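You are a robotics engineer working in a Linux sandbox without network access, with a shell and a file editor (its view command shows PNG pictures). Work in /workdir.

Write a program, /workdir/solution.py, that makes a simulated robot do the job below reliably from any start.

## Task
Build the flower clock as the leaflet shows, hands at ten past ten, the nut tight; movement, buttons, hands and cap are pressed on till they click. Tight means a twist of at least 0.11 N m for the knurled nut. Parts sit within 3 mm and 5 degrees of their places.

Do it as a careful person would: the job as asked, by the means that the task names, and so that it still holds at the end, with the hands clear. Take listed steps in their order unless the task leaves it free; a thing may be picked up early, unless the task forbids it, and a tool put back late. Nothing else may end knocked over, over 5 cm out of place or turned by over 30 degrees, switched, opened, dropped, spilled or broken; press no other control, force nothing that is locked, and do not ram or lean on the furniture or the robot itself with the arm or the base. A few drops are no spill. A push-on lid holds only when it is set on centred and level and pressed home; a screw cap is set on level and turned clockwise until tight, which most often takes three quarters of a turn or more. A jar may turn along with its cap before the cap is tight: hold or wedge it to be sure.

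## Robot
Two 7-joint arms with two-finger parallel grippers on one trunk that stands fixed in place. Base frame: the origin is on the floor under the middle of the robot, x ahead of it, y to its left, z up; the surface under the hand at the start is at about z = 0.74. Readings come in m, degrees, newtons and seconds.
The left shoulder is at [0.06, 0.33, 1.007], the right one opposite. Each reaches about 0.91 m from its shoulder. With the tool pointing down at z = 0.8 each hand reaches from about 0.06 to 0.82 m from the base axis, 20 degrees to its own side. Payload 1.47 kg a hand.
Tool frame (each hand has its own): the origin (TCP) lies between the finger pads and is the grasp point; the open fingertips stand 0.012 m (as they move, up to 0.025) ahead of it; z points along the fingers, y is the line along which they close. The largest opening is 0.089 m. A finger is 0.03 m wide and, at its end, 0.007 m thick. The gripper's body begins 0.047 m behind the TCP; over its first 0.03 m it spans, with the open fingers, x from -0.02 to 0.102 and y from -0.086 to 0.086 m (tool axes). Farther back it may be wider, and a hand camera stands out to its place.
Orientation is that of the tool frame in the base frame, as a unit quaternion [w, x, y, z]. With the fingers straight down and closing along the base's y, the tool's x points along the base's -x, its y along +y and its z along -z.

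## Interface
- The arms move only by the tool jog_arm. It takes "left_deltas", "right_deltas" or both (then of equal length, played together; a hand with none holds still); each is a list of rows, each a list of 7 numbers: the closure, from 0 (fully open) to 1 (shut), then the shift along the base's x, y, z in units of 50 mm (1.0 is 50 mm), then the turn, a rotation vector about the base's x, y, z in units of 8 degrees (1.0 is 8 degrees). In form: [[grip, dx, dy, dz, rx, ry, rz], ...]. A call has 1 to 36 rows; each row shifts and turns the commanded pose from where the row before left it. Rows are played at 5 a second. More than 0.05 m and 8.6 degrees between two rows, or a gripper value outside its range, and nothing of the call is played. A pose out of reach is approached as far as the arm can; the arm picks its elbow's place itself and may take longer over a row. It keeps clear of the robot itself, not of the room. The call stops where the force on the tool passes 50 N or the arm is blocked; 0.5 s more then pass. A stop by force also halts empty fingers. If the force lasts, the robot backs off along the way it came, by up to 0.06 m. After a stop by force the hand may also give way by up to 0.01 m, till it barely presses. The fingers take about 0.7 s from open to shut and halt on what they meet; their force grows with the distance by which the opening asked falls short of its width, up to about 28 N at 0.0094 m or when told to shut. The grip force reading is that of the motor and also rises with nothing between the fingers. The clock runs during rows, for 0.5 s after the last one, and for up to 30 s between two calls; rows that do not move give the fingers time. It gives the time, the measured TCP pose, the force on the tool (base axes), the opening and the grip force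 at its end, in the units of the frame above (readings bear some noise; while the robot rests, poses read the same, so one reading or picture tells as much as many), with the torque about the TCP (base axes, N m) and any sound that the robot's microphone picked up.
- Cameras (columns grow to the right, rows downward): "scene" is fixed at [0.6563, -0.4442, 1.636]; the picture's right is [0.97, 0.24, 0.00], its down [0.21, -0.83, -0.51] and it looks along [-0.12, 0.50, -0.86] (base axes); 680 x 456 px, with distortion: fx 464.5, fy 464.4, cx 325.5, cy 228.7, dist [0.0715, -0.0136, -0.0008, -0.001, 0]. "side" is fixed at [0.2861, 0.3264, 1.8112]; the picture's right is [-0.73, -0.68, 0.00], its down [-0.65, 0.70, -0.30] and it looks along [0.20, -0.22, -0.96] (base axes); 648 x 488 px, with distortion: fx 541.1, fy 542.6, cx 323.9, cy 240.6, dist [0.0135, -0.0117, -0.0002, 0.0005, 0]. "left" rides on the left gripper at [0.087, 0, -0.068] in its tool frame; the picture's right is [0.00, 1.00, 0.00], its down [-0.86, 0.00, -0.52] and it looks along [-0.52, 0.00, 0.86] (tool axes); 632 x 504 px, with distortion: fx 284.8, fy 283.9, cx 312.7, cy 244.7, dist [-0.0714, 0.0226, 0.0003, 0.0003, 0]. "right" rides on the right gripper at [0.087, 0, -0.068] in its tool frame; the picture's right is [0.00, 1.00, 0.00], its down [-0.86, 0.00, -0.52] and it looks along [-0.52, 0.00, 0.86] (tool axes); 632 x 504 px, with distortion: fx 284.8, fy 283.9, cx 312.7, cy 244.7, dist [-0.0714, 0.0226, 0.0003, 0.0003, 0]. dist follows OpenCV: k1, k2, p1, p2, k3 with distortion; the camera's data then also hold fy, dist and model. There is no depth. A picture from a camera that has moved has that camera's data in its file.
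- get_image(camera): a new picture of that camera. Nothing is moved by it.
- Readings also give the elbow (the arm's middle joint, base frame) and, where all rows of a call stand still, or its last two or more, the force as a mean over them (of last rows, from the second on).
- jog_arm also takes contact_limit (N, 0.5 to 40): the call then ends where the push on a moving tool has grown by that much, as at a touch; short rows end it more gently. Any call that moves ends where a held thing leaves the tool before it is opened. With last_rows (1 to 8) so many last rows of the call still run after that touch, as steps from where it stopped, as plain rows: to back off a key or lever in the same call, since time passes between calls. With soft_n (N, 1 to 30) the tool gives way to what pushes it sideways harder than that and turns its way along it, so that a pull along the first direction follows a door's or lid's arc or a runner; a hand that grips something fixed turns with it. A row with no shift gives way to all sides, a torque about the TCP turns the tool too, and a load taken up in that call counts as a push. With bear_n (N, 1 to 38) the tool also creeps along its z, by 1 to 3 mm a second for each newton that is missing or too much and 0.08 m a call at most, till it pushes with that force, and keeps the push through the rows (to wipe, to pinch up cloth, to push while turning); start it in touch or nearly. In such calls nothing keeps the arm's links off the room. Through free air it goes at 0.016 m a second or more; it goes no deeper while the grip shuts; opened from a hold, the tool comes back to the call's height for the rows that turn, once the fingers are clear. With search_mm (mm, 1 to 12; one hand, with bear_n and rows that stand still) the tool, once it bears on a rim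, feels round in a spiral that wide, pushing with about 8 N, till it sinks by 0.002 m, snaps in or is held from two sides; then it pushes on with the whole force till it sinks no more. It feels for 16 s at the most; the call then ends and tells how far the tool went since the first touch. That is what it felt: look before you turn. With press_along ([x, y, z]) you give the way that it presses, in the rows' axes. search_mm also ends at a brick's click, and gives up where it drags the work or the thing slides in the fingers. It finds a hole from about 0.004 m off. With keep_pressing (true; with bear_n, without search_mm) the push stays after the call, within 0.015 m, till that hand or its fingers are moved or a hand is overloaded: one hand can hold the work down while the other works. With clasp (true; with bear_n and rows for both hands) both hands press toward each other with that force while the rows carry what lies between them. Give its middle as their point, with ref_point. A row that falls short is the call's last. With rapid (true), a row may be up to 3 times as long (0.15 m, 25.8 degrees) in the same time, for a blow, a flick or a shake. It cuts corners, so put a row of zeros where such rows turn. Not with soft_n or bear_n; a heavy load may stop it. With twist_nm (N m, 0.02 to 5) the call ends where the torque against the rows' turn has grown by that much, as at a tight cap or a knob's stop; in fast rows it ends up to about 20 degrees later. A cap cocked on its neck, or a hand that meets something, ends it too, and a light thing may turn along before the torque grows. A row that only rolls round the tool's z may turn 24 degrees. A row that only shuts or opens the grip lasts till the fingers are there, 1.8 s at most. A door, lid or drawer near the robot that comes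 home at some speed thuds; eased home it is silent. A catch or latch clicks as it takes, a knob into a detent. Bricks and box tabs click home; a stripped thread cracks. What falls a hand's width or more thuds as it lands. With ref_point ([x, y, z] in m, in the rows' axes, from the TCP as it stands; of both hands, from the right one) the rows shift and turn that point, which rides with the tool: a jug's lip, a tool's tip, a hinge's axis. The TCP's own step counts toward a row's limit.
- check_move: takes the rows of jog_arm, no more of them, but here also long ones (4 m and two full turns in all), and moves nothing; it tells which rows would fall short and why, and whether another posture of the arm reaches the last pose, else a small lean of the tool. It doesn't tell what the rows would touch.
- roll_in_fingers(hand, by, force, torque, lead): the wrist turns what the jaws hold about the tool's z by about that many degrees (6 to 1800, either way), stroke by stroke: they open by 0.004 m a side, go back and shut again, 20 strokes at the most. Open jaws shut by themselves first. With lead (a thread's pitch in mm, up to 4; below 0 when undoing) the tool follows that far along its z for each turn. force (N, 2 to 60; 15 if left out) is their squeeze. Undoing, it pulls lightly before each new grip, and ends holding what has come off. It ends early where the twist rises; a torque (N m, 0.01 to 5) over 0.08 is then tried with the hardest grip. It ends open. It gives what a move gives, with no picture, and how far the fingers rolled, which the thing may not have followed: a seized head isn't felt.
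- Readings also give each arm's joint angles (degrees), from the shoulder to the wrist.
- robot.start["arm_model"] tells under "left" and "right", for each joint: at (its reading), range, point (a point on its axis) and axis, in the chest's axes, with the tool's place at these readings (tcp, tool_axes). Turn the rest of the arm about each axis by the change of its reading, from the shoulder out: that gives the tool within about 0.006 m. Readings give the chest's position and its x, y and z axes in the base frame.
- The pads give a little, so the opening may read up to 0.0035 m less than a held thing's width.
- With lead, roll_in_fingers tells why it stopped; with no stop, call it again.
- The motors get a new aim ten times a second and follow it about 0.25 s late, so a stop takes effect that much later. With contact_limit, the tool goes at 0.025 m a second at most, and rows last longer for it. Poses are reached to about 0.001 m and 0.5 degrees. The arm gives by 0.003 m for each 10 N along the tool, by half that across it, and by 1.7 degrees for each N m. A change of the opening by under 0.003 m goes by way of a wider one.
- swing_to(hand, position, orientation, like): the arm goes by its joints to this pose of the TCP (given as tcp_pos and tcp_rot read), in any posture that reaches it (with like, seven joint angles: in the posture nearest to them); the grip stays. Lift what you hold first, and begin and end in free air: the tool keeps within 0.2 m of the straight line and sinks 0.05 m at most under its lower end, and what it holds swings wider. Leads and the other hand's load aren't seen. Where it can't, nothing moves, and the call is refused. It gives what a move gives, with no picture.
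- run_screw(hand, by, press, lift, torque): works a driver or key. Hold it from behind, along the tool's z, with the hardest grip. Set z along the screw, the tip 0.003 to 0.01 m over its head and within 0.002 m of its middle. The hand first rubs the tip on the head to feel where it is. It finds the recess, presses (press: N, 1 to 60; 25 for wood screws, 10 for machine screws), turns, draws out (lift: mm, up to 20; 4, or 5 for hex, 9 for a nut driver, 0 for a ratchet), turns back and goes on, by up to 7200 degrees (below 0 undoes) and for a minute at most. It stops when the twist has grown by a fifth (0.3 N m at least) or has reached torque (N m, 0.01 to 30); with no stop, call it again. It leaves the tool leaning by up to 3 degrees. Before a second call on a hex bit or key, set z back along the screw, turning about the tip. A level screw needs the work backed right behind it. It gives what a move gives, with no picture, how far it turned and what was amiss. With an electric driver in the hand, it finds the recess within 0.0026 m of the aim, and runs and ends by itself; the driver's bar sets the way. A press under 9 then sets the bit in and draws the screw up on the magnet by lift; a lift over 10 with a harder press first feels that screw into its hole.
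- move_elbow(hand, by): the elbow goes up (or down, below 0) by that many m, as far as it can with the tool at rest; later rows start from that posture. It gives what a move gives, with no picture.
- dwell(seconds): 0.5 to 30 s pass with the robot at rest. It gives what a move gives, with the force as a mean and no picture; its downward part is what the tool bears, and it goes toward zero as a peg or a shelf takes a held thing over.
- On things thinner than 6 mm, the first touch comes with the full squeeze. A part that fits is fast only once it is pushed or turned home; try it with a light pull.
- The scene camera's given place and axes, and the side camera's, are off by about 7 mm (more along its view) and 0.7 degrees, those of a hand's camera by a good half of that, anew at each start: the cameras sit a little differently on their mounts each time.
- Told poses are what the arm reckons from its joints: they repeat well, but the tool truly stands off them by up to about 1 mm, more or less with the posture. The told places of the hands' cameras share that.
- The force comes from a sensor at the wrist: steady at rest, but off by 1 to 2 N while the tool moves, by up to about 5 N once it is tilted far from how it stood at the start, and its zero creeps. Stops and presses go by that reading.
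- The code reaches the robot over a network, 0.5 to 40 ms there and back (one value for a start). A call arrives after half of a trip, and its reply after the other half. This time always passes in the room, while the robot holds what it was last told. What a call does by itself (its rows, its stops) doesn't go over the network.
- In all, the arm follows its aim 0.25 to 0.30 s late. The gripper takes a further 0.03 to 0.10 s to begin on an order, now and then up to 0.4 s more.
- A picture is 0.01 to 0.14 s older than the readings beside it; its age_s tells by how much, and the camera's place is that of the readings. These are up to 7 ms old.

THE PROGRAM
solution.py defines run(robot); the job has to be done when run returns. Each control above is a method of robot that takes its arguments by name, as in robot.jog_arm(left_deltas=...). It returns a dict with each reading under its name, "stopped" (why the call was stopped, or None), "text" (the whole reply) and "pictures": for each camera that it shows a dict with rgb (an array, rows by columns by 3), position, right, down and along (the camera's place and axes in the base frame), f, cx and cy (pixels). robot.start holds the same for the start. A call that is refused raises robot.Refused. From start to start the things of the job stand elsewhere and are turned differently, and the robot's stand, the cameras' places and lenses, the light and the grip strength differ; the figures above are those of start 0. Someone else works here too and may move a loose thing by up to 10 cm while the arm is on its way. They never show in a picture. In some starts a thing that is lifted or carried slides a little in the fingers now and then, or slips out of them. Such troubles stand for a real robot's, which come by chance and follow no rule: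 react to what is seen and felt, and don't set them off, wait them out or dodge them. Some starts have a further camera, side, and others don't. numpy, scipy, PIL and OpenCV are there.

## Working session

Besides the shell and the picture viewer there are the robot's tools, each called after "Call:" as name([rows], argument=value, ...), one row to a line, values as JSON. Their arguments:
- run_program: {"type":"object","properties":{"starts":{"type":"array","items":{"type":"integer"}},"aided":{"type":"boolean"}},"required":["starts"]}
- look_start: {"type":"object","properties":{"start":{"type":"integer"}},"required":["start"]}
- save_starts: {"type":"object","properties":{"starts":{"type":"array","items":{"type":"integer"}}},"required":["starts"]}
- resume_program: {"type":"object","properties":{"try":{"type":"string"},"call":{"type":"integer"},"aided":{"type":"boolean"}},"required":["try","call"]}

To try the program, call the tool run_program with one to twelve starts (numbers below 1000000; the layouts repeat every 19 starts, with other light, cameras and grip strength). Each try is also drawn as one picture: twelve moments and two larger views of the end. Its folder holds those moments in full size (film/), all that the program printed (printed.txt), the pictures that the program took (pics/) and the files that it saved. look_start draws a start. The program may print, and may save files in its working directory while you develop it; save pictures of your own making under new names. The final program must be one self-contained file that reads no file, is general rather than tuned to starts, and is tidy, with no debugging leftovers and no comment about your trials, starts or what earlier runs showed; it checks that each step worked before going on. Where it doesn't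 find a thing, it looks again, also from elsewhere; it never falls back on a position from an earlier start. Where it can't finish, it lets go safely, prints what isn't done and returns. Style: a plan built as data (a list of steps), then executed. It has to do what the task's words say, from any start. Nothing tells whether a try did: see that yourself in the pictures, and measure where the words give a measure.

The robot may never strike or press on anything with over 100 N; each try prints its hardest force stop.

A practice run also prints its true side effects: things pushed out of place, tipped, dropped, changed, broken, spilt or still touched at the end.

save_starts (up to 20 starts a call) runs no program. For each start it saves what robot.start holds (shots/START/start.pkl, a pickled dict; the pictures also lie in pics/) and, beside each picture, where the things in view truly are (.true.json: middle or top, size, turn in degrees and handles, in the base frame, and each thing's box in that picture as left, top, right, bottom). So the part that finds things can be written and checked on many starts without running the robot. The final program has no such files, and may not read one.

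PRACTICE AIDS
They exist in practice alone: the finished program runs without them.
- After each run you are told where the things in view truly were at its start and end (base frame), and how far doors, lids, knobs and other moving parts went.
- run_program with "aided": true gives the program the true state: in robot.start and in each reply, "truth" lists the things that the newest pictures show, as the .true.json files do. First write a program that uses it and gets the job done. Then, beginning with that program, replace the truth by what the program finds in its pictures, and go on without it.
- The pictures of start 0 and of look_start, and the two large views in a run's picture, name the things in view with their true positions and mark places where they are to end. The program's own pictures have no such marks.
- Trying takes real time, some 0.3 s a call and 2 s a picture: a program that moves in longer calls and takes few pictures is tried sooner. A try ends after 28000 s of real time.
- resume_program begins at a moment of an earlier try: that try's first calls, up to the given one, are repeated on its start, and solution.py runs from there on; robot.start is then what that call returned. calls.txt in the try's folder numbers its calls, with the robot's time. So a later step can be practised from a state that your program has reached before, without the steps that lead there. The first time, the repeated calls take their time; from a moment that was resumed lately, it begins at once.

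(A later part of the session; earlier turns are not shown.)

Call:
run_program(starts=[1,2,3,4,5,6,7,11,16,17,18,20], aided=true)

```text
start 1: the program ran to its end; ended at 466 s after 271 calls; force stops 0; side effects: none; picture: runs/033_start1/film.png
truly, at the start (base frame, m): rubber washer middle [0.482, 0.165, 0.758], turned -90.0 degrees; brass washer middle [0.542, 0.165, 0.758], turned -90.0 degrees; clock dial middle [0.602, 0.32, 0.774], turned -55.0 degrees; clock movement middle [0.524, -0.182, 0.774], turned -62.0 degrees; knurled nut middle [0.602, 0.165, 0.753], turned -90.0 degrees; purple flower button middle [0.611, -0.122, 0.754], turned 149.0 degrees; yellow flower button middle [0.596, -0.358, 0.754], turned -14.0 degrees; pink flower button middle [0.557, -0.407, 0.751], turned 175.0 degrees; blue flower button middle [0.462, -0.048, 0.754], turned -156.0 degrees; purple flower button middle [0.412, -0.148, 0.745], turned 36.0 degrees; yellow flower button middle [0.41, -0.301, 0.745], turned 73.0 degrees; pink flower button middle [0.451, -0.307, 0.754], turned 90.0 degrees; blue flower button middle [0.503, -0.391, 0.754], turned -125.0 degrees; purple flower button middle [0.437, -0.361, 0.751], turned 59.0 degrees; yellow flower button middle [0.548, -0.32, 0.754], turned -159.0 degrees; pink flower button middle [0.53, -0.26, 0.754], turned 110.0 degrees
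truly, at the end (base frame, m): rubber washer middle [0.592, 0.021, 0.774], turned -90.0 degrees; brass washer middle [0.542, 0.165, 0.758], turned -90.0 degrees; clock dial middle [0.591, 0.021, 0.777], turned -90.0 degrees; clock movement middle [0.598, 0.021, 0.782], turned -90.0 degrees; knurled nut middle [0.602, 0.165, 0.753], turned -90.0 degrees; purple flower button middle [0.611, -0.122, 0.754], turned 149.0 degrees; yellow flower button middle [0.654, -0.016, 0.786], turned -15.0 degrees; pink flower button middle [0.557, -0.407, 0.75], turned -180.0 degrees; blue flower button middle [0.462, -0.048, 0.754], turned -156.0 degrees; purple flower button middle [0.412, -0.148, 0.745], turned 36.0 degrees; yellow flower button middle [0.41, -0.301, 0.745], turned 73.0 degrees; pink flower button middle [0.627, -0.042, 0.786], turned 150.0 degrees; blue flower button middle [0.503, -0.391, 0.754], turned -125.0 degrees; purple flower button middle [0.436, -0.361, 0.751], turned 58.0 degrees; yellow flower button middle [0.548, -0.32, 0.754], turned -159.0 degrees; pink flower button middle [0.53, -0.26, 0.754], turned 110.0 degrees
mode 1
hour hand: the fingers did not close on the part
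step 17 True
step 18 True
cap: the fingers did not close on the part
step 19 True
sim 466s real 855s cpu 55s calls 271 pics 63 0:38 1:42 2:31 6:24 7:20 8:22 17:75 18:29 19:96

start 2: the program ran to its end; ended at 450 s after 274 calls; force stops 0; side effects: none; picture: runs/033_start2/film.png
truly, at the start (base frame, m): rubber washer middle [0.382, 0.265, 0.758], turned -90.0 degrees; brass washer middle [0.442, 0.265, 0.758], turned -90.0 degrees; clock dial middle [0.502, 0.42, 0.774], turned -55.0 degrees; clock movement middle [0.594, -0.039, 0.774], turned 0.0 degrees; knurled nut middle [0.502, 0.265, 0.753], turned -90.0 degrees; purple flower button middle [0.559, -0.263, 0.754], turned 83.0 degrees; yellow flower button middle [0.347, -0.252, 0.754], turned 72.0 degrees; pink flower button middle [0.528, 0.002, 0.754], turned -95.0 degrees; blue flower button middle [0.356, 0.015, 0.754], turned -9.0 degrees; purple flower button middle [0.442, -0.03, 0.754], turned 68.0 degrees; yellow flower button middle [0.467, -0.29, 0.754], turned 113.0 degrees; pink flower button middle [0.314, -0.18, 0.745], turned -180.0 degrees; blue flower button middle [0.609, -0.246, 0.754], turned 110.0 degrees; purple flower button middle [0.32, 0.19, 0.745], turned 56.0 degrees; yellow flower button middle [0.724, -0.165, 0.745], turned -89.0 degrees; pink flower button middle [0.358, -0.084, 0.754], turned 10.0 degrees
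truly, at the end (base frame, m): rubber washer middle [0.491, 0.124, 0.774], turned -71.0 degrees; brass washer middle [0.442, 0.265, 0.758], turned -90.0 degrees; clock dial middle [0.492, 0.125, 0.777], turned -91.0 degrees; clock movement middle [0.498, 0.124, 0.782], turned -91.0 degrees; knurled nut middle [0.502, 0.265, 0.753], turned -90.0 degrees; purple flower button middle [0.559, -0.263, 0.754], turned 83.0 degrees; yellow flower button middle [0.347, -0.252, 0.754], turned 72.0 degrees; pink flower button middle [0.528, 0.002, 0.754], turned -95.0 degrees; blue flower button middle [0.356, 0.015, 0.754], turned -9.0 degrees; purple flower button middle [0.442, -0.03, 0.754], turned 68.0 degrees; yellow flower button middle [0.467, -0.29, 0.754], turned 113.0 degrees; pink flower button middle [0.314, -0.18, 0.745], turned -180.0 degrees; blue flower button middle [0.609, -0.246, 0.754], turned 110.0 degrees; purple flower button middle [0.32, 0.19, 0.745], turned 56.0 degrees; yellow flower button middle [0.724, -0.165, 0.745], turned -89.0 degrees; pink flower button middle [0.358, -0.084, 0.754], turned 10.0 degrees
mode 2
rubber washer: the part slipped out of the fingers
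rubber washer: the fingers did not close on the part
rubber washer: the fingers did not close on the part
rubber washer: the fingers did not close on the part
rubber washer: the fingers did not close on the part
rubber washer: the fingers did not close on the part
rubber washer: the fingers did not close on the part
rubber washer: the fingers did not close on the part
step 1 False
topple: the fingers did not close on the part
step 17 True
topple: the fingers did not close on the part
step 18 True
flip: the fingers did not close on the part
step 19 True
sim 450s real 824s cpu 38s calls 274 pics 63 0:49 1:169! 2:25 17:28 18:27 19:20

start 3: the program ran to its end; ended at 521 s after 300 calls; force stops 0; side effects: none; picture: runs/033_start3/film.png
truly, at the start (base frame, m): rubber washer middle [0.532, 0.215, 0.758], turned -90.0 degrees; brass washer middle [0.592, 0.215, 0.758], turned -90.0 degrees; clock dial middle [0.652, 0.37, 0.774], turned -55.0 degrees; clock movement middle [0.653, -0.076, 0.774], turned 93.0 degrees; knurled nut middle [0.652, 0.215, 0.753], turned -90.0 degrees; purple flower button middle [0.553, -0.343, 0.754], turned 11.0 degrees; yellow flower button middle [0.575, -0.131, 0.754], turned 144.0 degrees; pink flower button middle [0.729, -0.293, 0.754], turned 18.0 degrees; blue flower button middle [0.519, 0.048, 0.754], turned -132.0 degrees; purple flower button middle [0.895, -0.256, 0.745], turned -119.0 degrees; yellow flower button middle [0.486, -0.184, 0.752], turned 29.0 degrees; pink flower button middle [0.617, -0.321, 0.754], turned -155.0 degrees; blue flower button middle [0.59, -0.231, 0.754], turned 152.0 degrees; purple flower button middle [0.581, -0.074, 0.754], turned -99.0 degrees; yellow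 flower button middle [0.66, -0.338, 0.754], turned -169.0 degrees; pink flower button middle [0.459, -0.076, 0.745], turned -83.0 degrees
truly, at the end (base frame, m): rubber washer middle [0.641, 0.072, 0.774], turned -90.0 degrees; brass washer middle [0.592, 0.215, 0.758], turned -90.0 degrees; clock dial middle [0.641, 0.072, 0.777], turned -90.0 degrees; clock movement middle [0.648, 0.072, 0.782], turned -90.0 degrees; knurled nut middle [0.652, 0.215, 0.753], turned -90.0 degrees; purple flower button middle [0.553, -0.343, 0.754], turned 11.0 degrees; yellow flower button middle [0.703, 0.036, 0.786], turned 143.0 degrees; pink flower button middle [0.729, -0.293, 0.754], turned 18.0 degrees; blue flower button middle [0.519, 0.048, 0.754], turned -132.0 degrees; purple flower button middle [0.895, -0.256, 0.745], turned -119.0 degrees; yellow flower button middle [0.487, -0.183, 0.751], turned 33.0 degrees; pink flower button middle [0.677, 0.009, 0.786], turned -110.0 degrees; blue flower button middle [0.59, -0.231, 0.754], turned 152.0 degrees; purple flower button middle [0.581, -0.074, 0.754], turned -99.0 degrees; yellow flower button middle [0.66, -0.338, 0.754], turned -169.0 degrees; pink flower button middle [0.459, -0.076, 0.745], turned -83.0 degrees
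mode 1
movement: the part slipped out of the fingers
hour hand: the fingers met something over the hour hand
step 17 True
step 18 True
step 19 True
sim 521s real 908s cpu 61s calls 300 pics 79 0:79 1:46 2:26 6:20 7:25 8:23 17:94 18:30 19:79

start 4: the program ran to its end; ended at 376 s after 220 calls; force stops 0; side effects: none; picture: runs/033_start4/film.png
truly, at the start (base frame, m): rubber washer middle [0.482, 0.215, 0.758], turned -90.0 degrees; brass washer middle [0.542, 0.215, 0.758], turned -90.0 degrees; clock dial middle [0.602, 0.37, 0.774], turned -55.0 degrees; clock movement middle [0.664, -0.085, 0.774], turned 106.0 degrees; knurled nut middle [0.479, 0.146, 0.753], turned 118.0 degrees; purple flower button middle [0.687, -0.293, 0.754], turned -28.0 degrees; yellow flower button middle [0.622, -0.31, 0.754], turned 86.0 degrees; pink flower button middle [0.526, -0.058, 0.754], turned -165.0 degrees; blue flower button middle [0.681, -0.16, 0.754], turned -121.0 degrees; purple flower button middle [0.42, 0.095, 0.745], turned 31.0 degrees; yellow flower button middle [0.409, -0.089, 0.745], turned 172.0 degrees; pink flower button middle [0.475, -0.047, 0.754], turned 70.0 degrees; blue flower button middle [0.426, -0.026, 0.745], turned 117.0 degrees; purple flower button middle [0.451, -0.306, 0.754], turned -97.0 degrees; yellow flower button middle [0.524, -0.269, 0.754], turned -70.0 degrees; pink flower button middle [0.418, 0.152, 0.745], turned -32.0 degrees
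truly, at the end (base frame, m): brass washer middle [0.542, 0.215, 0.758], turned -90.0 degrees; clock dial middle [0.593, 0.07, 0.777], turned -90.0 degrees; clock movement middle [0.599, 0.07, 0.782], turned -90.0 degrees; knurled nut middle [0.479, 0.146, 0.753], turned 118.0 degrees; purple flower button middle [0.687, -0.293, 0.754], turned -28.0 degrees; yellow flower button middle [0.622, -0.31, 0.754], turned 86.0 degrees; pink flower button middle [0.526, -0.058, 0.754], turned -165.0 degrees; blue flower button middle [0.681, -0.16, 0.754], turned -121.0 degrees; purple flower button middle [0.42, 0.095, 0.745], turned 31.0 degrees; yellow flower button middle [0.409, -0.089, 0.745], turned 172.0 degrees; pink flower button middle [0.475, -0.047, 0.754], turned 70.0 degrees; blue flower button middle [0.426, -0.026, 0.745], turned 117.0 degrees; purple flower button middle [0.451, -0.306, 0.754], turned -97.0 degrees; yellow flower button middle [0.524, -0.269, 0.754], turned -70.0 degrees; pink flower button middle [0.418, 0.152, 0.745], turned -32.0 degrees; blue flower button middle [0.412, -0.256, 0.745], turned 68.0 degrees
mode 2
movement: the part slipped out of the fingers
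topple: the fingers did not close on the part
step 17 True
topple: the minute hand cannot be turned over
step 18 True
flip: the fingers did not close on the part
step 19 True
sim 376s real 774s cpu 39s calls 220 pics 52 0:93 1:41 2:26 17:29 18:21 19:44

start 5: the program ran to its end; ended at 818 s after 421 calls; force stops 0; side effects: clock case was pushed out of place; clock cap is still touched; picture: runs/033_start5/film.png
truly, at the start (base frame, m): rubber washer middle [0.482, 0.265, 0.758], turned -90.0 degrees; brass washer middle [0.542, 0.265, 0.758], turned -90.0 degrees; clock dial middle [0.602, 0.42, 0.774], turned -55.0 degrees; clock movement middle [0.61, -0.275, 0.774], turned 108.0 degrees; knurled nut middle [0.602, 0.265, 0.753], turned -90.0 degrees; purple flower button middle [0.501, -0.298, 0.754], turned 37.0 degrees; yellow flower button middle [0.414, -0.008, 0.745], turned 7.0 degrees; pink flower button middle [0.436, 0.101, 0.751], turned -142.0 degrees; blue flower button middle [0.84, -0.11, 0.745], turned 137.0 degrees; purple flower button middle [0.533, -0.145, 0.754], turned -134.0 degrees; yellow flower button middle [0.482, -0.079, 0.754], turned 149.0 degrees; pink flower button middle [0.535, -0.19, 0.754], turned 175.0 degrees; blue flower button middle [0.599, -0.161, 0.754], turned 149.0 degrees; purple flower button middle [0.417, -0.183, 0.745], turned -174.0 degrees; yellow flower button middle [0.468, -0.255, 0.754], turned 176.0 degrees; pink flower button middle [0.412, -0.059, 0.745], turned -53.0 degrees
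truly, at the end (base frame, m): rubber washer middle [0.629, 0.157, 0.774], turned -75.0 degrees; brass washer middle [0.542, 0.265, 0.758], turned -90.0 degrees; clock dial middle [0.63, 0.156, 0.777], turned -73.0 degrees; clock movement middle [0.635, 0.158, 0.782], turned -73.0 degrees; knurled nut middle [0.602, 0.265, 0.753], turned -90.0 degrees; purple flower button middle [0.501, -0.298, 0.754], turned 37.0 degrees; yellow flower button middle [0.414, -0.008, 0.745], turned 7.0 degrees; pink flower button middle [0.436, 0.101, 0.751], turned -143.0 degrees; blue flower button middle [0.651, 0.088, 0.786], turned 153.0 degrees; purple flower button middle [0.533, -0.145, 0.754], turned -134.0 degrees; yellow flower button middle [0.482, -0.079, 0.754], turned 149.0 degrees; pink flower button middle [0.683, 0.107, 0.786], turned -154.0 degrees; blue flower button middle [0.599, -0.161, 0.754], turned 149.0 degrees; purple flower button middle [0.417, -0.183, 0.745], turned -174.0 degrees; yellow flower button middle [0.7, 0.14, 0.786], turned -106.0 degrees; pink flower button middle [0.412, -0.059, 0.745], turned -53.0 degrees
mode 1
movement: the part slipped out of the fingers
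hour hand: the fingers did not close on the part
hour hand: the fingers did not close on the part
step 17 True
step 18 True
cap: no cap was found
cap: the fingers met something over the cap
cut
sim 818s real 1355s cpu 97s calls 421 pics 119 0:103 1:44 2:25 6:22 7:23 8:21 17:68 18:27

start 6: the program ran to its end; ended at 344 s after 194 calls; force stops 0; side effects: none; picture: runs/033_start6/film.png
truly, at the start (base frame, m): rubber washer middle [0.482, 0.215, 0.758], turned -90.0 degrees; brass washer middle [0.542, 0.215, 0.758], turned -90.0 degrees; clock dial middle [0.602, 0.37, 0.774], turned -55.0 degrees; clock movement middle [0.817, -0.203, 0.765], turned 79.0 degrees; knurled nut middle [0.471, 0.11, 0.753], turned -146.0 degrees; purple flower button middle [0.63, -0.342, 0.754], turned -40.0 degrees; yellow flower button middle [0.417, 0.205, 0.745], turned 17.0 degrees; pink flower button middle [0.707, -0.154, 0.754], turned -162.0 degrees; blue flower button middle [0.482, 0.163, 0.754], turned 164.0 degrees; purple flower button middle [0.69, -0.071, 0.754], turned -12.0 degrees; yellow flower button middle [0.414, 0.037, 0.745], turned 8.0 degrees; pink flower button middle [0.448, -0.073, 0.754], turned 135.0 degrees; blue flower button middle [0.653, -0.289, 0.754], turned 148.0 degrees; purple flower button middle [0.436, -0.029, 0.751], turned 160.0 degrees; yellow flower button middle [0.413, -0.259, 0.745], turned -61.0 degrees; pink flower button middle [0.64, -0.056, 0.754], turned 158.0 degrees
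truly, at the end (base frame, m): rubber washer middle [0.592, 0.072, 0.774], turned -90.0 degrees; brass washer middle [0.542, 0.215, 0.758], turned -90.0 degrees; clock dial middle [0.592, 0.072, 0.777], turned -91.0 degrees; clock movement middle [0.598, 0.072, 0.782], turned -91.0 degrees; knurled nut middle [0.471, 0.11, 0.753], turned -146.0 degrees; purple flower button middle [0.63, -0.342, 0.754], turned -40.0 degrees; yellow flower button middle [0.417, 0.205, 0.745], turned 17.0 degrees; pink flower button middle [0.707, -0.154, 0.754], turned -162.0 degrees; blue flower button middle [0.482, 0.163, 0.754], turned 164.0 degrees; purple flower button middle [0.69, -0.071, 0.754], turned -12.0 degrees; yellow flower button middle [0.414, 0.037, 0.745], turned 8.0 degrees; pink flower button middle [0.448, -0.073, 0.754], turned 135.0 degrees; blue flower button middle [0.653, -0.289, 0.754], turned 148.0 degrees; purple flower button middle [0.436, -0.029, 0.751], turned 159.0 degrees; yellow flower button middle [0.413, -0.259, 0.745], turned -61.0 degrees; pink flower button middle [0.64, -0.056, 0.754], turned 158.0 degrees
mode 2
topple: the hour hand cannot be turned over
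step 17 True
topple: the minute hand cannot be turned over
step 18 True
flip: the fingers did not close on the part
step 19 True
sim 344s real 655s cpu 38s calls 194 pics 44 0:72 1:45 2:26 17:23 18:20 19:36

start 7: the program ran to its end; ended at 323 s after 191 calls; force stops 0; side effects: none; picture: runs/033_start7/film.png
truly, at the start (base frame, m): rubber washer middle [0.482, 0.165, 0.758], turned -90.0 degrees; brass washer middle [0.542, 0.165, 0.758], turned -90.0 degrees; clock dial middle [0.602, 0.32, 0.774], turned -55.0 degrees; clock movement middle [0.694, -0.139, 0.774], turned 0.0 degrees; knurled nut middle [0.602, 0.165, 0.753], turned -90.0 degrees; purple flower button middle [0.426, -0.25, 0.745], turned -117.0 degrees; yellow flower button middle [0.414, -0.203, 0.745], turned 71.0 degrees; pink flower button middle [0.416, -0.299, 0.745], turned 127.0 degrees; blue flower button middle [0.544, -0.339, 0.754], turned -45.0 degrees; purple flower button middle [0.47, -0.071, 0.754], turned 9.0 degrees; yellow flower button middle [0.462, -0.012, 0.754], turned 65.0 degrees; pink flower button middle [0.845, -0.23, 0.745], turned -118.0 degrees; blue flower button middle [0.616, -0.196, 0.754], turned -113.0 degrees; purple flower button middle [0.458, 0.121, 0.754], turned -37.0 degrees; yellow flower button middle [0.573, -0.092, 0.754], turned 98.0 degrees; pink flower button middle [0.415, -0.099, 0.745], turned -111.0 degrees
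truly, at the end (base frame, m): brass washer middle [0.542, 0.165, 0.758], turned -90.0 degrees; clock dial middle [0.594, 0.02, 0.777], turned -90.0 degrees; clock movement middle [0.599, 0.02, 0.782], turned -90.0 degrees; knurled nut middle [0.602, 0.165, 0.753], turned -90.0 degrees; purple flower button middle [0.426, -0.25, 0.745], turned -117.0 degrees; yellow flower button middle [0.414, -0.203, 0.745], turned 71.0 degrees; pink flower button middle [0.416, -0.299, 0.745], turned 127.0 degrees; blue flower button middle [0.544, -0.339, 0.754], turned -45.0 degrees; purple flower button middle [0.47, -0.071, 0.754], turned 9.0 degrees; yellow flower button middle [0.462, -0.012, 0.754], turned 65.0 degrees; pink flower button middle [0.845, -0.23, 0.745], turned -118.0 degrees; blue flower button middle [0.616, -0.196, 0.754], turned -113.0 degrees; purple flower button middle [0.458, 0.121, 0.754], turned -37.0 degrees; yellow flower button middle [0.573, -0.092, 0.754], turned 98.0 degrees; pink flower button middle [0.415, -0.099, 0.745], turned -111.0 degrees; blue flower button middle [0.502, -0.406, 0.751], turned -53.0 degrees
mode 2
topple: the hour hand cannot be turned over
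step 17 True
topple: the minute hand cannot be turned over
step 18 True
flip: the fingers did not close on the part
step 19 True
sim 323s real 603s cpu 38s calls 191 pics 44 0:67 1:42 2:31 17:24 18:21 19:22

start 11: the program ran to its end; ended at 293 s after 154 calls; force stops 0; side effects: clock nut is still touched; picture: runs/033_start11/film.png
truly, at the start (base frame, m): rubber washer middle [0.532, 0.215, 0.758], turned -90.0 degrees; brass washer middle [0.592, 0.215, 0.758], turned -90.0 degrees; clock dial middle [0.652, 0.37, 0.774], turned -55.0 degrees; clock movement middle [0.88, -0.27, 0.765], turned 38.0 degrees; knurled nut middle [0.652, 0.215, 0.753], turned -90.0 degrees; purple flower button middle [0.573, -0.295, 0.754], turned 105.0 degrees; yellow flower button middle [0.477, 0.045, 0.745], turned -153.0 degrees; pink flower button middle [0.604, -0.348, 0.754], turned -133.0 degrees; blue flower button middle [0.497, 0.129, 0.754], turned -175.0 degrees; purple flower button middle [0.685, -0.087, 0.754], turned 40.0 degrees; yellow flower button middle [0.762, -0.101, 0.754], turned 106.0 degrees; pink flower button middle [0.496, -0.018, 0.754], turned -148.0 degrees; blue flower button middle [0.631, -0.133, 0.754], turned -107.0 degrees; purple flower button middle [0.682, -0.279, 0.754], turned -114.0 degrees; yellow flower button middle [0.529, -0.203, 0.754], turned 155.0 degrees; pink flower button middle [0.546, 0.176, 0.754], turned -87.0 degrees
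truly, at the end (base frame, m): rubber washer middle [0.64, 0.069, 0.774], turned -92.0 degrees; brass washer middle [0.641, 0.069, 0.782], turned -88.0 degrees; clock dial middle [0.64, 0.069, 0.777], turned -88.0 degrees; clock movement middle [0.646, 0.069, 0.782], turned -88.0 degrees; knurled nut middle [0.64, 0.069, 0.791], turned -91.0 degrees; purple flower button middle [0.573, -0.295, 0.754], turned 105.0 degrees; yellow flower button middle [0.477, 0.045, 0.745], turned -153.0 degrees; pink flower button middle [0.604, -0.348, 0.754], turned -133.0 degrees; blue flower button middle [0.497, 0.129, 0.754], turned -175.0 degrees; purple flower button middle [0.685, -0.087, 0.754], turned 40.0 degrees; yellow flower button middle [0.762, -0.101, 0.754], turned 106.0 degrees; pink flower button middle [0.496, -0.018, 0.754], turned -148.0 degrees; blue flower button middle [0.631, -0.133, 0.754], turned -107.0 degrees; purple flower button middle [0.682, -0.279, 0.754], turned -114.0 degrees; yellow flower button middle [0.529, -0.203, 0.754], turned 155.0 degrees; pink flower button middle [0.546, 0.176, 0.754], turned -87.0 degrees
mode 0
flip: the fingers did not close on the part
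nut caught on thread
cut
sim 293s real 614s cpu 30s calls 154 pics 36 0:63 1:46 2:26 3:39

start 16: the program ran to its end; ended at 539 s after 307 calls; force stops 0; side effects: none; picture: runs/033_start16/film.png
truly, at the start (base frame, m): rubber washer middle [0.532, 0.115, 0.758], turned -90.0 degrees; brass washer middle [0.592, 0.115, 0.758], turned -90.0 degrees; clock dial middle [0.652, 0.27, 0.774], turned -55.0 degrees; clock movement middle [0.737, -0.228, 0.774], turned 175.0 degrees; knurled nut middle [0.652, 0.115, 0.753], turned -90.0 degrees; purple flower button middle [0.464, -0.307, 0.745], turned -28.0 degrees; yellow flower button middle [0.512, -0.356, 0.754], turned -131.0 degrees; pink flower button middle [0.828, -0.359, 0.745], turned 81.0 degrees; blue flower button middle [0.505, -0.039, 0.754], turned 112.0 degrees; purple flower button middle [0.726, -0.157, 0.754], turned 107.0 degrees; yellow flower button middle [0.479, -0.264, 0.745], turned -4.0 degrees; pink flower button middle [0.472, -0.115, 0.745], turned -12.0 degrees; blue flower button middle [0.517, -0.433, 0.754], turned -89.0 degrees; purple flower button middle [0.519, -0.101, 0.754], turned 112.0 degrees; yellow flower button middle [0.585, -0.43, 0.754], turned -12.0 degrees; pink flower button middle [0.65, -0.138, 0.754], turned -17.0 degrees
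truly, at the end (base frame, m): rubber washer middle [0.649, -0.012, 0.774], turned -82.0 degrees; brass washer middle [0.592, 0.115, 0.758], turned -90.0 degrees; clock dial middle [0.649, -0.012, 0.777], turned -81.0 degrees; clock movement middle [0.655, -0.011, 0.782], turned -82.0 degrees; knurled nut middle [0.652, 0.115, 0.753], turned -90.0 degrees; purple flower button middle [0.464, -0.307, 0.745], turned -28.0 degrees; yellow flower button middle [0.512, -0.356, 0.754], turned -131.0 degrees; pink flower button middle [0.828, -0.359, 0.745], turned 81.0 degrees; blue flower button middle [0.505, -0.039, 0.754], turned 112.0 degrees; purple flower button middle [0.726, -0.157, 0.754], turned 107.0 degrees; yellow flower button middle [0.717, -0.038, 0.786], turned 5.0 degrees; pink flower button middle [0.695, -0.068, 0.786], turned -3.0 degrees; blue flower button middle [0.517, -0.433, 0.754], turned -89.0 degrees; purple flower button middle [0.519, -0.101, 0.754], turned 112.0 degrees; yellow flower button middle [0.585, -0.43, 0.754], turned -12.0 degrees; pink flower button middle [0.65, -0.138, 0.754], turned -17.0 degrees
mode 1
step 17 True
step 18 True
cap: the fingers met something over the cap
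step 19 True
sim 539s real 1036s cpu 77s calls 307 pics 81 0:38 1:44 2:31 6:24 7:20 8:21 17:81 18:32 19:151

start 17: the program ran to its end; ended at 574 s after 307 calls; force stops 0; side effects: none; picture: runs/033_start17/film.png
truly, at the start (base frame, m): rubber washer middle [0.532, 0.215, 0.758], turned -90.0 degrees; brass washer middle [0.592, 0.215, 0.758], turned -90.0 degrees; clock dial middle [0.652, 0.37, 0.774], turned -55.0 degrees; clock movement middle [0.719, -0.133, 0.774], turned -46.0 degrees; knurled nut middle [0.652, 0.215, 0.753], turned -90.0 degrees; purple flower button middle [0.765, -0.307, 0.754], turned -136.0 degrees; yellow flower button middle [0.462, 0.184, 0.745], turned 7.0 degrees; pink flower button middle [0.702, -0.339, 0.754], turned -140.0 degrees; blue flower button middle [0.514, 0.04, 0.754], turned 58.0 degrees; purple flower button middle [0.466, -0.122, 0.745], turned -145.0 degrees; yellow flower button middle [0.673, -0.286, 0.754], turned 24.0 degrees; pink flower button middle [0.569, -0.149, 0.754], turned 123.0 degrees; blue flower button middle [0.598, -0.052, 0.754], turned -90.0 degrees; purple flower button middle [0.605, -0.091, 0.754], turned -93.0 degrees; yellow flower button middle [0.83, -0.228, 0.745], turned -156.0 degrees; pink flower button middle [0.637, -0.193, 0.754], turned -133.0 degrees
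truly, at the end (base frame, m): rubber washer middle [0.606, 0.071, 0.774], turned -102.0 degrees; brass washer middle [0.592, 0.215, 0.758], turned -90.0 degrees; clock dial middle [0.606, 0.071, 0.777], turned -102.0 degrees; clock movement middle [0.612, 0.069, 0.782], turned -102.0 degrees; knurled nut middle [0.652, 0.215, 0.753], turned -90.0 degrees; purple flower button middle [0.765, -0.307, 0.754], turned -136.0 degrees; yellow flower button middle [0.462, 0.184, 0.745], turned 7.0 degrees; pink flower button middle [0.702, -0.339, 0.754], turned -140.0 degrees; blue flower button middle [0.592, 0.0, 0.786], turned 46.0 degrees; purple flower button middle [0.466, -0.122, 0.745], turned -145.0 degrees; yellow flower button middle [0.66, 0.023, 0.786], turned 57.0 degrees; pink flower button middle [0.569, -0.149, 0.754], turned 123.0 degrees; blue flower button middle [0.598, -0.052, 0.754], turned -90.0 degrees; purple flower button middle [0.605, -0.091, 0.754], turned -93.0 degrees; yellow flower button middle [0.83, -0.228, 0.745], turned -156.0 degrees; pink flower button middle [0.629, 0.002, 0.786], turned -145.0 degrees
mode 1
hour hand: the fingers did not close on the part
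step 17 True
step 18 True
cap: the fingers met something over the cap
step 19 True
sim 574s real 1062s cpu 68s calls 307 pics 73 0:46 1:46 2:26 6:25 7:20 8:19 17:131 18:40 19:124

start 18: the program ran to its end; ended at 318 s after 188 calls; force stops 0; side effects: none; picture: runs/033_start18/film.png
truly, at the start (base frame, m): rubber washer middle [0.482, 0.165, 0.758], turned -90.0 degrees; brass washer middle [0.542, 0.165, 0.758], turned -90.0 degrees; clock dial middle [0.602, 0.32, 0.774], turned -55.0 degrees; clock movement middle [0.56, -0.232, 0.774], turned -21.0 degrees; knurled nut middle [0.602, 0.165, 0.753], turned -90.0 degrees; purple flower button middle [0.658, -0.386, 0.754], turned -73.0 degrees; yellow flower button middle [0.436, -0.108, 0.751], turned -63.0 degrees; pink flower button middle [0.527, -0.152, 0.754], turned -116.0 degrees; blue flower button middle [0.4, -0.315, 0.745], turned 116.0 degrees; purple flower button middle [0.663, -0.209, 0.754], turned -46.0 degrees; yellow flower button middle [0.4, -0.377, 0.745], turned 54.0 degrees; pink flower button middle [0.637, -0.088, 0.754], turned -2.0 degrees; blue flower button middle [0.825, -0.252, 0.745], turned -15.0 degrees; purple flower button middle [0.734, -0.149, 0.754], turned -27.0 degrees; yellow flower button middle [0.778, -0.252, 0.745], turned -149.0 degrees; pink flower button middle [0.452, -0.021, 0.754], turned 143.0 degrees
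truly, at the end (base frame, m): rubber washer middle [0.593, 0.02, 0.774], turned -90.0 degrees; brass washer middle [0.542, 0.165, 0.758], turned -90.0 degrees; clock dial middle [0.592, 0.019, 0.777], turned -90.0 degrees; clock movement middle [0.598, 0.02, 0.782], turned -90.0 degrees; knurled nut middle [0.602, 0.165, 0.753], turned -90.0 degrees; purple flower button middle [0.658, -0.386, 0.754], turned -73.0 degrees; yellow flower button middle [0.436, -0.108, 0.751], turned -62.0 degrees; pink flower button middle [0.527, -0.152, 0.754], turned -116.0 degrees; blue flower button middle [0.4, -0.315, 0.745], turned 116.0 degrees; purple flower button middle [0.663, -0.209, 0.754], turned -46.0 degrees; yellow flower button middle [0.4, -0.377, 0.745], turned 54.0 degrees; pink flower button middle [0.637, -0.088, 0.754], turned -2.0 degrees; blue flower button middle [0.825, -0.252, 0.745], turned -15.0 degrees; purple flower button middle [0.734, -0.149, 0.754], turned -27.0 degrees; yellow flower button middle [0.778, -0.252, 0.745], turned -149.0 degrees; pink flower button middle [0.452, -0.021, 0.754], turned 143.0 degrees
mode 2
topple: the hour hand cannot be turned over
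step 17 True
topple: the minute hand cannot be turned over
step 18 True
flip: the fingers did not close on the part
step 19 True
sim 318s real 643s cpu 35s calls 188 pics 44 0:38 1:42 2:31 17:24 18:20 19:45

start 20: the program ran to its end; ended at 698 s after 394 calls; force stops 0; side effects: none; picture: runs/033_start20/film.png
truly, at the start (base frame, m): rubber washer middle [0.482, 0.165, 0.758], turned -90.0 degrees; brass washer middle [0.542, 0.165, 0.758], turned -90.0 degrees; clock dial middle [0.602, 0.32, 0.774], turned -55.0 degrees; clock movement middle [0.524, -0.182, 0.774], turned -62.0 degrees; knurled nut middle [0.602, 0.165, 0.753], turned -90.0 degrees; purple flower button middle [0.611, -0.122, 0.754], turned 149.0 degrees; yellow flower button middle [0.596, -0.358, 0.754], turned -14.0 degrees; pink flower button middle [0.557, -0.407, 0.751], turned 175.0 degrees; blue flower button middle [0.462, -0.048, 0.754], turned -156.0 degrees; purple flower button middle [0.412, -0.148, 0.745], turned 36.0 degrees; yellow flower button middle [0.41, -0.301, 0.745], turned 73.0 degrees; pink flower button middle [0.451, -0.307, 0.754], turned 90.0 degrees; blue flower button middle [0.503, -0.391, 0.754], turned -125.0 degrees; purple flower button middle [0.436, -0.361, 0.751], turned 59.0 degrees; yellow flower button middle [0.548, -0.32, 0.754], turned -159.0 degrees; pink flower button middle [0.53, -0.26, 0.754], turned 110.0 degrees
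truly, at the end (base frame, m): rubber washer middle [0.586, 0.017, 0.774], turned -93.0 degrees; brass washer middle [0.542, 0.165, 0.758], turned -90.0 degrees; clock dial middle [0.586, 0.018, 0.777], turned -95.0 degrees; clock movement middle [0.592, 0.016, 0.782], turned -94.0 degrees; knurled nut middle [0.602, 0.165, 0.753], turned -90.0 degrees; purple flower button middle [0.611, -0.122, 0.754], turned 149.0 degrees; yellow flower button middle [0.596, -0.358, 0.754], turned -14.0 degrees; pink flower button middle [0.557, -0.407, 0.75], turned 180.0 degrees; blue flower button middle [0.462, -0.048, 0.754], turned -156.0 degrees; purple flower button middle [0.412, -0.148, 0.745], turned 36.0 degrees; yellow flower button middle [0.41, -0.301, 0.745], turned 73.0 degrees; pink flower button middle [0.616, -0.048, 0.786], turned 145.0 degrees; blue flower button middle [0.503, -0.391, 0.754], turned -125.0 degrees; purple flower button middle [0.436, -0.361, 0.751], turned 58.0 degrees; yellow flower button middle [0.645, -0.024, 0.786], turned -170.0 degrees; pink flower button middle [0.53, -0.26, 0.754], turned 109.0 degrees
mode 1
step 17 True
step 18 True
cap: the clock is not where it was
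cap: nothing was felt under the cap
cap: the fingers did not close on the part
cut
sim 697s real 1351s cpu 93s calls 394 pics 88 0:37 1:42 2:31 6:24 7:21 8:23 17:46 18:24
```

```bash
cd /workdir; grep -n "" runs/033_start2/log.txt | sed -n '/rubber/,$p' | grep -v "seen_at" | cut -d: -f2- | cut -c1-190 | head -90
```

```text
      rubber washer (383.2 266.1 756.4) y0.0 t0.0 s0.91
      brass washer (443.3 265.8 756.4) y0.0 t0.0 s0.89
      yellow button (513.6 147.8 764.9) y0.1 t60.2 s0.46
      blue button (631.0 -115.6 748.5) y0.0 t0.0 s1.00
      purple button (440.6 -29.5 748.5) y-0.0 t0.0 s0.99
      blue button (608.1 -246.8 748.5) y0.0 t0.0 s1.00
      minute hand (613.1 -155.2 756.5) y-90.0 t0.0 s0.96
      purple button (558.0 -264.0 748.5) y0.0 t0.0 s0.94
      yellow button (723.3 -165.6 739.4) y0.0 t0.0 s0.92
      pink button (526.8 0.6 748.5) y0.0 t0.0 s1.00
      hour hand (561.4 -156.7 756.5) y-90.0 t0.0 s0.84
      pink button (313.3 -181.8 739.4) y-0.0 t0.0 s1.00
      blue button (355.0 13.3 748.5) y0.0 t0.0 s1.00
      yellow button (466.6 -291.1 748.5) y-0.0 t0.0 s0.98
      yellow button (346.8 -253.9 748.5) y0.0 t0.0 s0.97
      cap (395.1 305.2 748.5) y-0.0 t0.0 s0.90
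      pink button (357.4 -85.4 748.5) y0.0 t0.0 s0.78
      purple button (317.5 184.0 744.0) y72.0 t26.1 s0.69
=== step 0 movement after call 21
   plan_grasp 0.2s: movement (593.4 -46.3 748.4) y90.3 t0.0 s0.87: right grip (593.5 -51.3 778.0) yaw -90 lean 0 in(5.0 -0.0 29.5) ground False play 0.006
22 45s l use.park.swing.travel 2r d(0.0 0.0 32.5) a0  -> (503.8 415.8 910.5) F[-0.1, -0.1, -0.4] Tz0.0 w88.8 g0.1 q-8,-134  
23 49s l use.park.swing.swing swing_to #8  -> (339.4 470.0 1000.1) F[0.0, -0.1, -0.3] Tz0.01 w88.8 g0.1 q0,0  
24 52s r inspect.look_from.go.travel 16r d(254.0 420.2 -158.0) a117  -> (593.1 -49.7 841.8) F[-0.1, 0.0, -0.4] Tz0.0 w88.8 g0.1 q23,-54  
25 r take.inspect.look_from.look get_image #9
   inspect 0.9s: movement (593.4 -46.3 748.4) y90.3 t0.0 s0.87 -> movement (593.6 -47.4 748.4) y90.0 t0.0 s0.76
   plan_grasp 0.2s: movement (593.6 -47.4 748.4) y90.0 t0.0 s0.76: right grip (593.6 -52.4 777.9) yaw -90 lean 0 in(5.0 0.0 29.5) ground False play 0.006
26 54s r take.grasp.go.travel 2r d(1.1 -1.4 -1.2) a1  -> (594.6 -51.6 840.6) F[-0.2, -0.1, 0.2] Tz-0.01 w68.0 g0.0 q23,-53  
27 56s r do.take.grasp.move 4r d(-0.4 0.4 -49.2) a0  -> (594.2 -51.2 791.2) F[0.1, 0.0, 0.2] Tz0.01 w68.0 g0.1 q21,-52  
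28 58s r do.take.grasp.feel 8r d(0.0 -0.0 -13.8) a0 {'contact_limit': 2.0} -> (594.6 -51.1 777.2) F[-0.2, -0.4, -0.1] Tz0.0 w68.0 g0.1 q21,-51  
29 60s r do.take.grasp.close_on 1r d(0.0 0.0 0.0) a0  -> (594.7 -51.0 777.5) F[-0.2, -0.1, 0.0] Tz0.0 w56.0 g27.6 q21,-51  
30 64s r _br.bring.go.travel 18r d(-107.5 171.2 67.7) a90  -> (486.6 120.4 845.9) F[-0.1, -0.3, -0.4] Tz-0.01 w56.0 g28.1 q9,50  
31 r _br.bring.line_up.look get_image #10
   see_load 0.2s: True d(0.2 0.1 -0.4) t0.8 y0.3 world (491.4 119.5 817.4) y0.3 t0.9
   see_clock 0.0s: True (491.7 118.7 749.1) y0.1 t0.1 [sup 0.84 n828 b0.28]
32 65s r _br.bring.line_up.move 2r d(-0.1 -0.7 -0.1) a1  -> (485.6 119.8 845.3) F[0.1, 0.0, -0.1] Tz0.0 w56.0 g28.1 q9,51  
33 r _br.bring.line_up.look get_image #11
   see_load 0.2s: True d(0.2 0.1 -0.4) t0.8 y0.3 world (490.8 118.2 816.9) y-0.2 t0.3
   see_clock 0.0s: True (491.5 118.4 749.1) y0.1 t0.1 [sup 0.84 n823 b0.29]
   gap 0.0s: 58.8 off (-0.8 -0.2 58.8)
34 68s r do._br.bring.feel 13r d(0.8 0.2 -51.9) a0 {'contact_limit': 2.0} -> (487.6 120.0 793.4) F[-0.1, 0.2, -0.5] Tz0.0 w56.0 g28.2 q8,52  
35 r do.lower.line_up.look get_image #12
   see_load 0.2s: True d(0.6 0.1 -0.8) t0.7 y0.1 world (492.8 118.5 765.5) y-0.4 t0.4
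   see_clock 0.0s: True (491.4 118.7 749.3) y0.1 t0.2 [sup 0.79 n819 b0.29]
36 70s r do.lower.line_up.move 2r d(-1.4 0.2 0.0) a0  -> (486.1 120.4 793.3) F[0.0, -0.3, -0.5] Tz-0.01 w56.0 g27.8 q8,52  
37 r do.lower.line_up.look get_image #13
   see_load 0.2s: True d(0.8 0.1 -1.1) t0.7 y0.0 world (491.2 119.0 765.7) y-0.5 t0.4
   see_clock 0.0s: True (491.1 118.6 749.2) y0.1 t0.1 [sup 0.81 n850 b0.26]
   gap 0.0s: 7.5 off (0.1 0.4 7.5)
38 72s r do.lower.settles.feel 9r d(-0.1 -0.4 -12.5) a0 {'contact_limit': 3} -> (485.9 119.7 788.7) F[0.0, 0.2, -0.6] Tz-0.01 w56.0 g28.1 q8,52 stopped in row 6 (right hand): the force on th
   gap 0.0s: 2.8 off (0.1 -0.4 2.8)
39 72s r do.lower.wiggle.shift 2r d(-0.2 -0.3 -1.6) a0  -> (485.9 119.6 787.6) F[-0.7, 0.0, -0.3] Tz0.0 w56.0 g27.3 q8,52  
40 79s r do.lower.wiggle.weave 32r d(-0.0 0.0 0.0) a0 {'contact_limit': 5} -> (484.9 119.5 787.2) F[-0.2, 0.7, -0.5] Tz0.01 w56.0 g28.2 q8,52  
   gap 0.0s: 1.3 off (-0.9 -0.6 1.3)
41 80s r do.lower.settles.feel 5r d(0.0 0.0 -6.3) a0 {'contact_limit': 3} -> (485.6 119.7 786.8) F[-0.2, 0.0, 0.4] Tz-0.01 w56.0 g28.1 q8,52 stopped in row 3 (right hand): the force on the t
   gap 0.0s: 0.9 off (-0.2 -0.4 0.9)
42 82s r _exp.do.press.feel 8r d(-2.0 -2.1 -13.0) a0 {'contact_limit': 10.0} -> (485.2 119.6 785.5) F[0.2, -0.4, 0.9] Tz-0.02 w56.0 g28.3 q8,52 stopped in row 7 (right hand): the force on th
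43 84s r _exp.do.release.open_to 1r d(0.0 0.0 0.0) a0  -> (485.2 119.5 785.5) F[-0.2, 0.0, 0.1] Tz0.0 w63.2 g0.1 q8,52  
44 85s r do.on_seat.go.travel 5r d(0.0 0.0 55.2) a0  -> (485.7 119.2 840.5) F[-0.1, -0.1, 0.2] Tz0.0 w63.2 g0.1 q9,51  
45 r _exp.do.on_seat.look get_image #14
   see_clock 0.0s: True (491.2 118.0 748.9) y-0.4 t0.1 [sup 0.86 n868 b0.28]
=== step 1 rubber washer after call 45
   plan_grasp 0.1s: rubber washer (383.2 266.1 756.4) y0.0 t0.0 s0.91: left grip (378.2 266.1 776.2) yaw -180 lean 0 in(5.0 0.0 19.8) ground False play 0.006
46 87s r use.park.swing.travel 5r d(0.0 0.0 69.1) a0  -> (485.5 119.3 910.2) F[0.1, -0.1, -0.2] Tz-0.01 w62.8 g0.0 q9,51  
47 89s r use.park.swing.swing swing_to #14  -> (339.6 -470.3 999.9) F[-0.2, 0.2, -0.3] Tz0.0 w63.2 g0.1 q-0,-0  
48 92s l inspect.look_from.go.travel 8r d(37.7 -204.2 -157.8) a27  -> (376.8 265.4 842.8) F[-0.2, -0.1, 0.1] Tz0.0 w88.8 g0.0 q20,5  
49 l take.inspect.look_from.look get_image #15
   inspect 0.6s: rubber washer (383.2 266.1 756.4) y0.0 t0.0 s0.91 -> rubber washer (382.4 265.4 756.4) y-0.0 t0.0 s0.92
   plan_grasp 0.1s: rubber washer (382.4 265.4 756.4) y-0.0 t0.0 s0.92: left grip (382.4 265.4 776.2) yaw 180 lean 0 in(-0.0 -0.0 19.8) ground False play 0.006
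50 93s l take.grasp.go.travel 2r d(3.9 -0.3 -2.0) a0  -> (381.5 265.0 840.0) F[-0.1, -0.3, 0.2] Tz0.0 w37.6 g0.1 q20,5  
51 94s l do.take.grasp.move 4r d(-0.4 0.1 -50.0) a0  -> (381.3 265.2 790.1) F[0.0, 0.0, -0.1] Tz0.01 w37.6 g0.0 q21,8  
52 97s l do.take.grasp.feel 9r d(-0.2 -0.1 -14.1) a0 {'contact_limit': 2.0} -> (381.0 265.3 776.0) F[0.0, -0.1, -0.1] Tz0.01 w37.6 g0.0 q21,9  
53 98s l do.take.grasp.close_on 1r d(0.0 0.0 0.0) a0  -> (381.0 265.3 776.0) F[-0.1, -0.1, 0.1] Tz0.01 w26.0 g10.3 q21,9  
54 101s l _br.bring.go.travel 11r d(108.7 -147.6 64.9) a30  -> (489.8 117.5 840.7) F[0.0, 0.0, -0.3] Tz0.0 w25.2 g8.4 q28,63  
55 l _br.bring.line_up.look get_image #16
   see_load 0.1s: True d(-0.6 -0.6 -0.2) t0.1 y0.0 world (491.0 118.7 821.3) y30.0 t0.3
   see_clock 0.0s: True (492.2 119.5 748.4) y-0.7 t0.0 [sup 0.83 n1174 b0.10]
   gap 0.0s: 49.8 off (-1.1 -0.9 49.8)
56 103s l do._br.bring.feel 9r d(1.1 0.9 -32.1) a0 {'contact_limit': 2.0} -> (490.5 118.8 808.5) F[-0.1, -0.2, 0.0] Tz0.01 w25.2 g8.3 q26,65  
57 l do.lower.line_up.look get_image #17
   see_load 0.1s: True d(-0.6 -0.6 -0.2) t0.1 y0.0 world (491.7 119.7 789.0) y30.0 t0.3
   see_clock 0.0s: True (492.0 119.1 748.3) y-0.7 t0.1 [sup 0.82 n1289 b0.14]
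   gap 0.0s: 17.6 off (-0.3 0.6 17.6)
58 104s l _exp.do.lower.shift 2r d(0.3 -0.6 0.1) a0  -> (491.3 117.9 808.7) F[-0.1, -0.2, -0.1] Tz0.0 w25.2 g7.8 q26,65  
59 112s l _exp.do.lower.weave 36r d(0.8 0.8 -2.0) a0 {'contact_limit': 3.5} -> (492.0 118.9 806.6) F[-0.4, -0.6, -0.1] Tz0.01 w25.2 g7.8 q26,65  
60 120s l _exp.do.lower.weave 36r d(-0.8 -0.8 -1.6) a0 {'contact_limit': 3.5} -> (491.2 117.8 805.5) F[-0.1, -0.2, -0.3] Tz0.0 w25.2 g7.5 q26,65  
61 125s l _exp.do.lower.weave 24r d(-0.0 -0.0 -1.2) a0 {'contact_limit': 3.5} -> (491.0 118.0 803.7) F[-0.1, -0.3, -0.3] Tz0.0 w25.2 g7.8 q26,65  
   gap 0.0s: 12.8 off (0.1 -0.3 12.8)
62 126s l do.lower.settles.feel 10r d(0.0 0.0 -17.8) a0 {'contact_limit': 2.0} -> (490.8 118.6 800.5) F[-0.1, 0.0, -2.0] Tz0.0 w22.8 g2.7 q26,65 stopped in row 4 (left hand): the force on th
63 127s l _exp.do.let_go.open_to 1r d(0.0 0.0 0.0) a0  -> (491.0 118.6 801.8) F[0.0, -0.2, -0.4] Tz0.0 w30.4 g0.0 q26,65  
64 129s l do.let_go.go.travel 4r d(0.0 0.0 39.3) a0  -> (491.1 117.5 841.2) F[-0.1, -0.2, -0.1] Tz0.0 w30.4 g0.1 q27,63  
```

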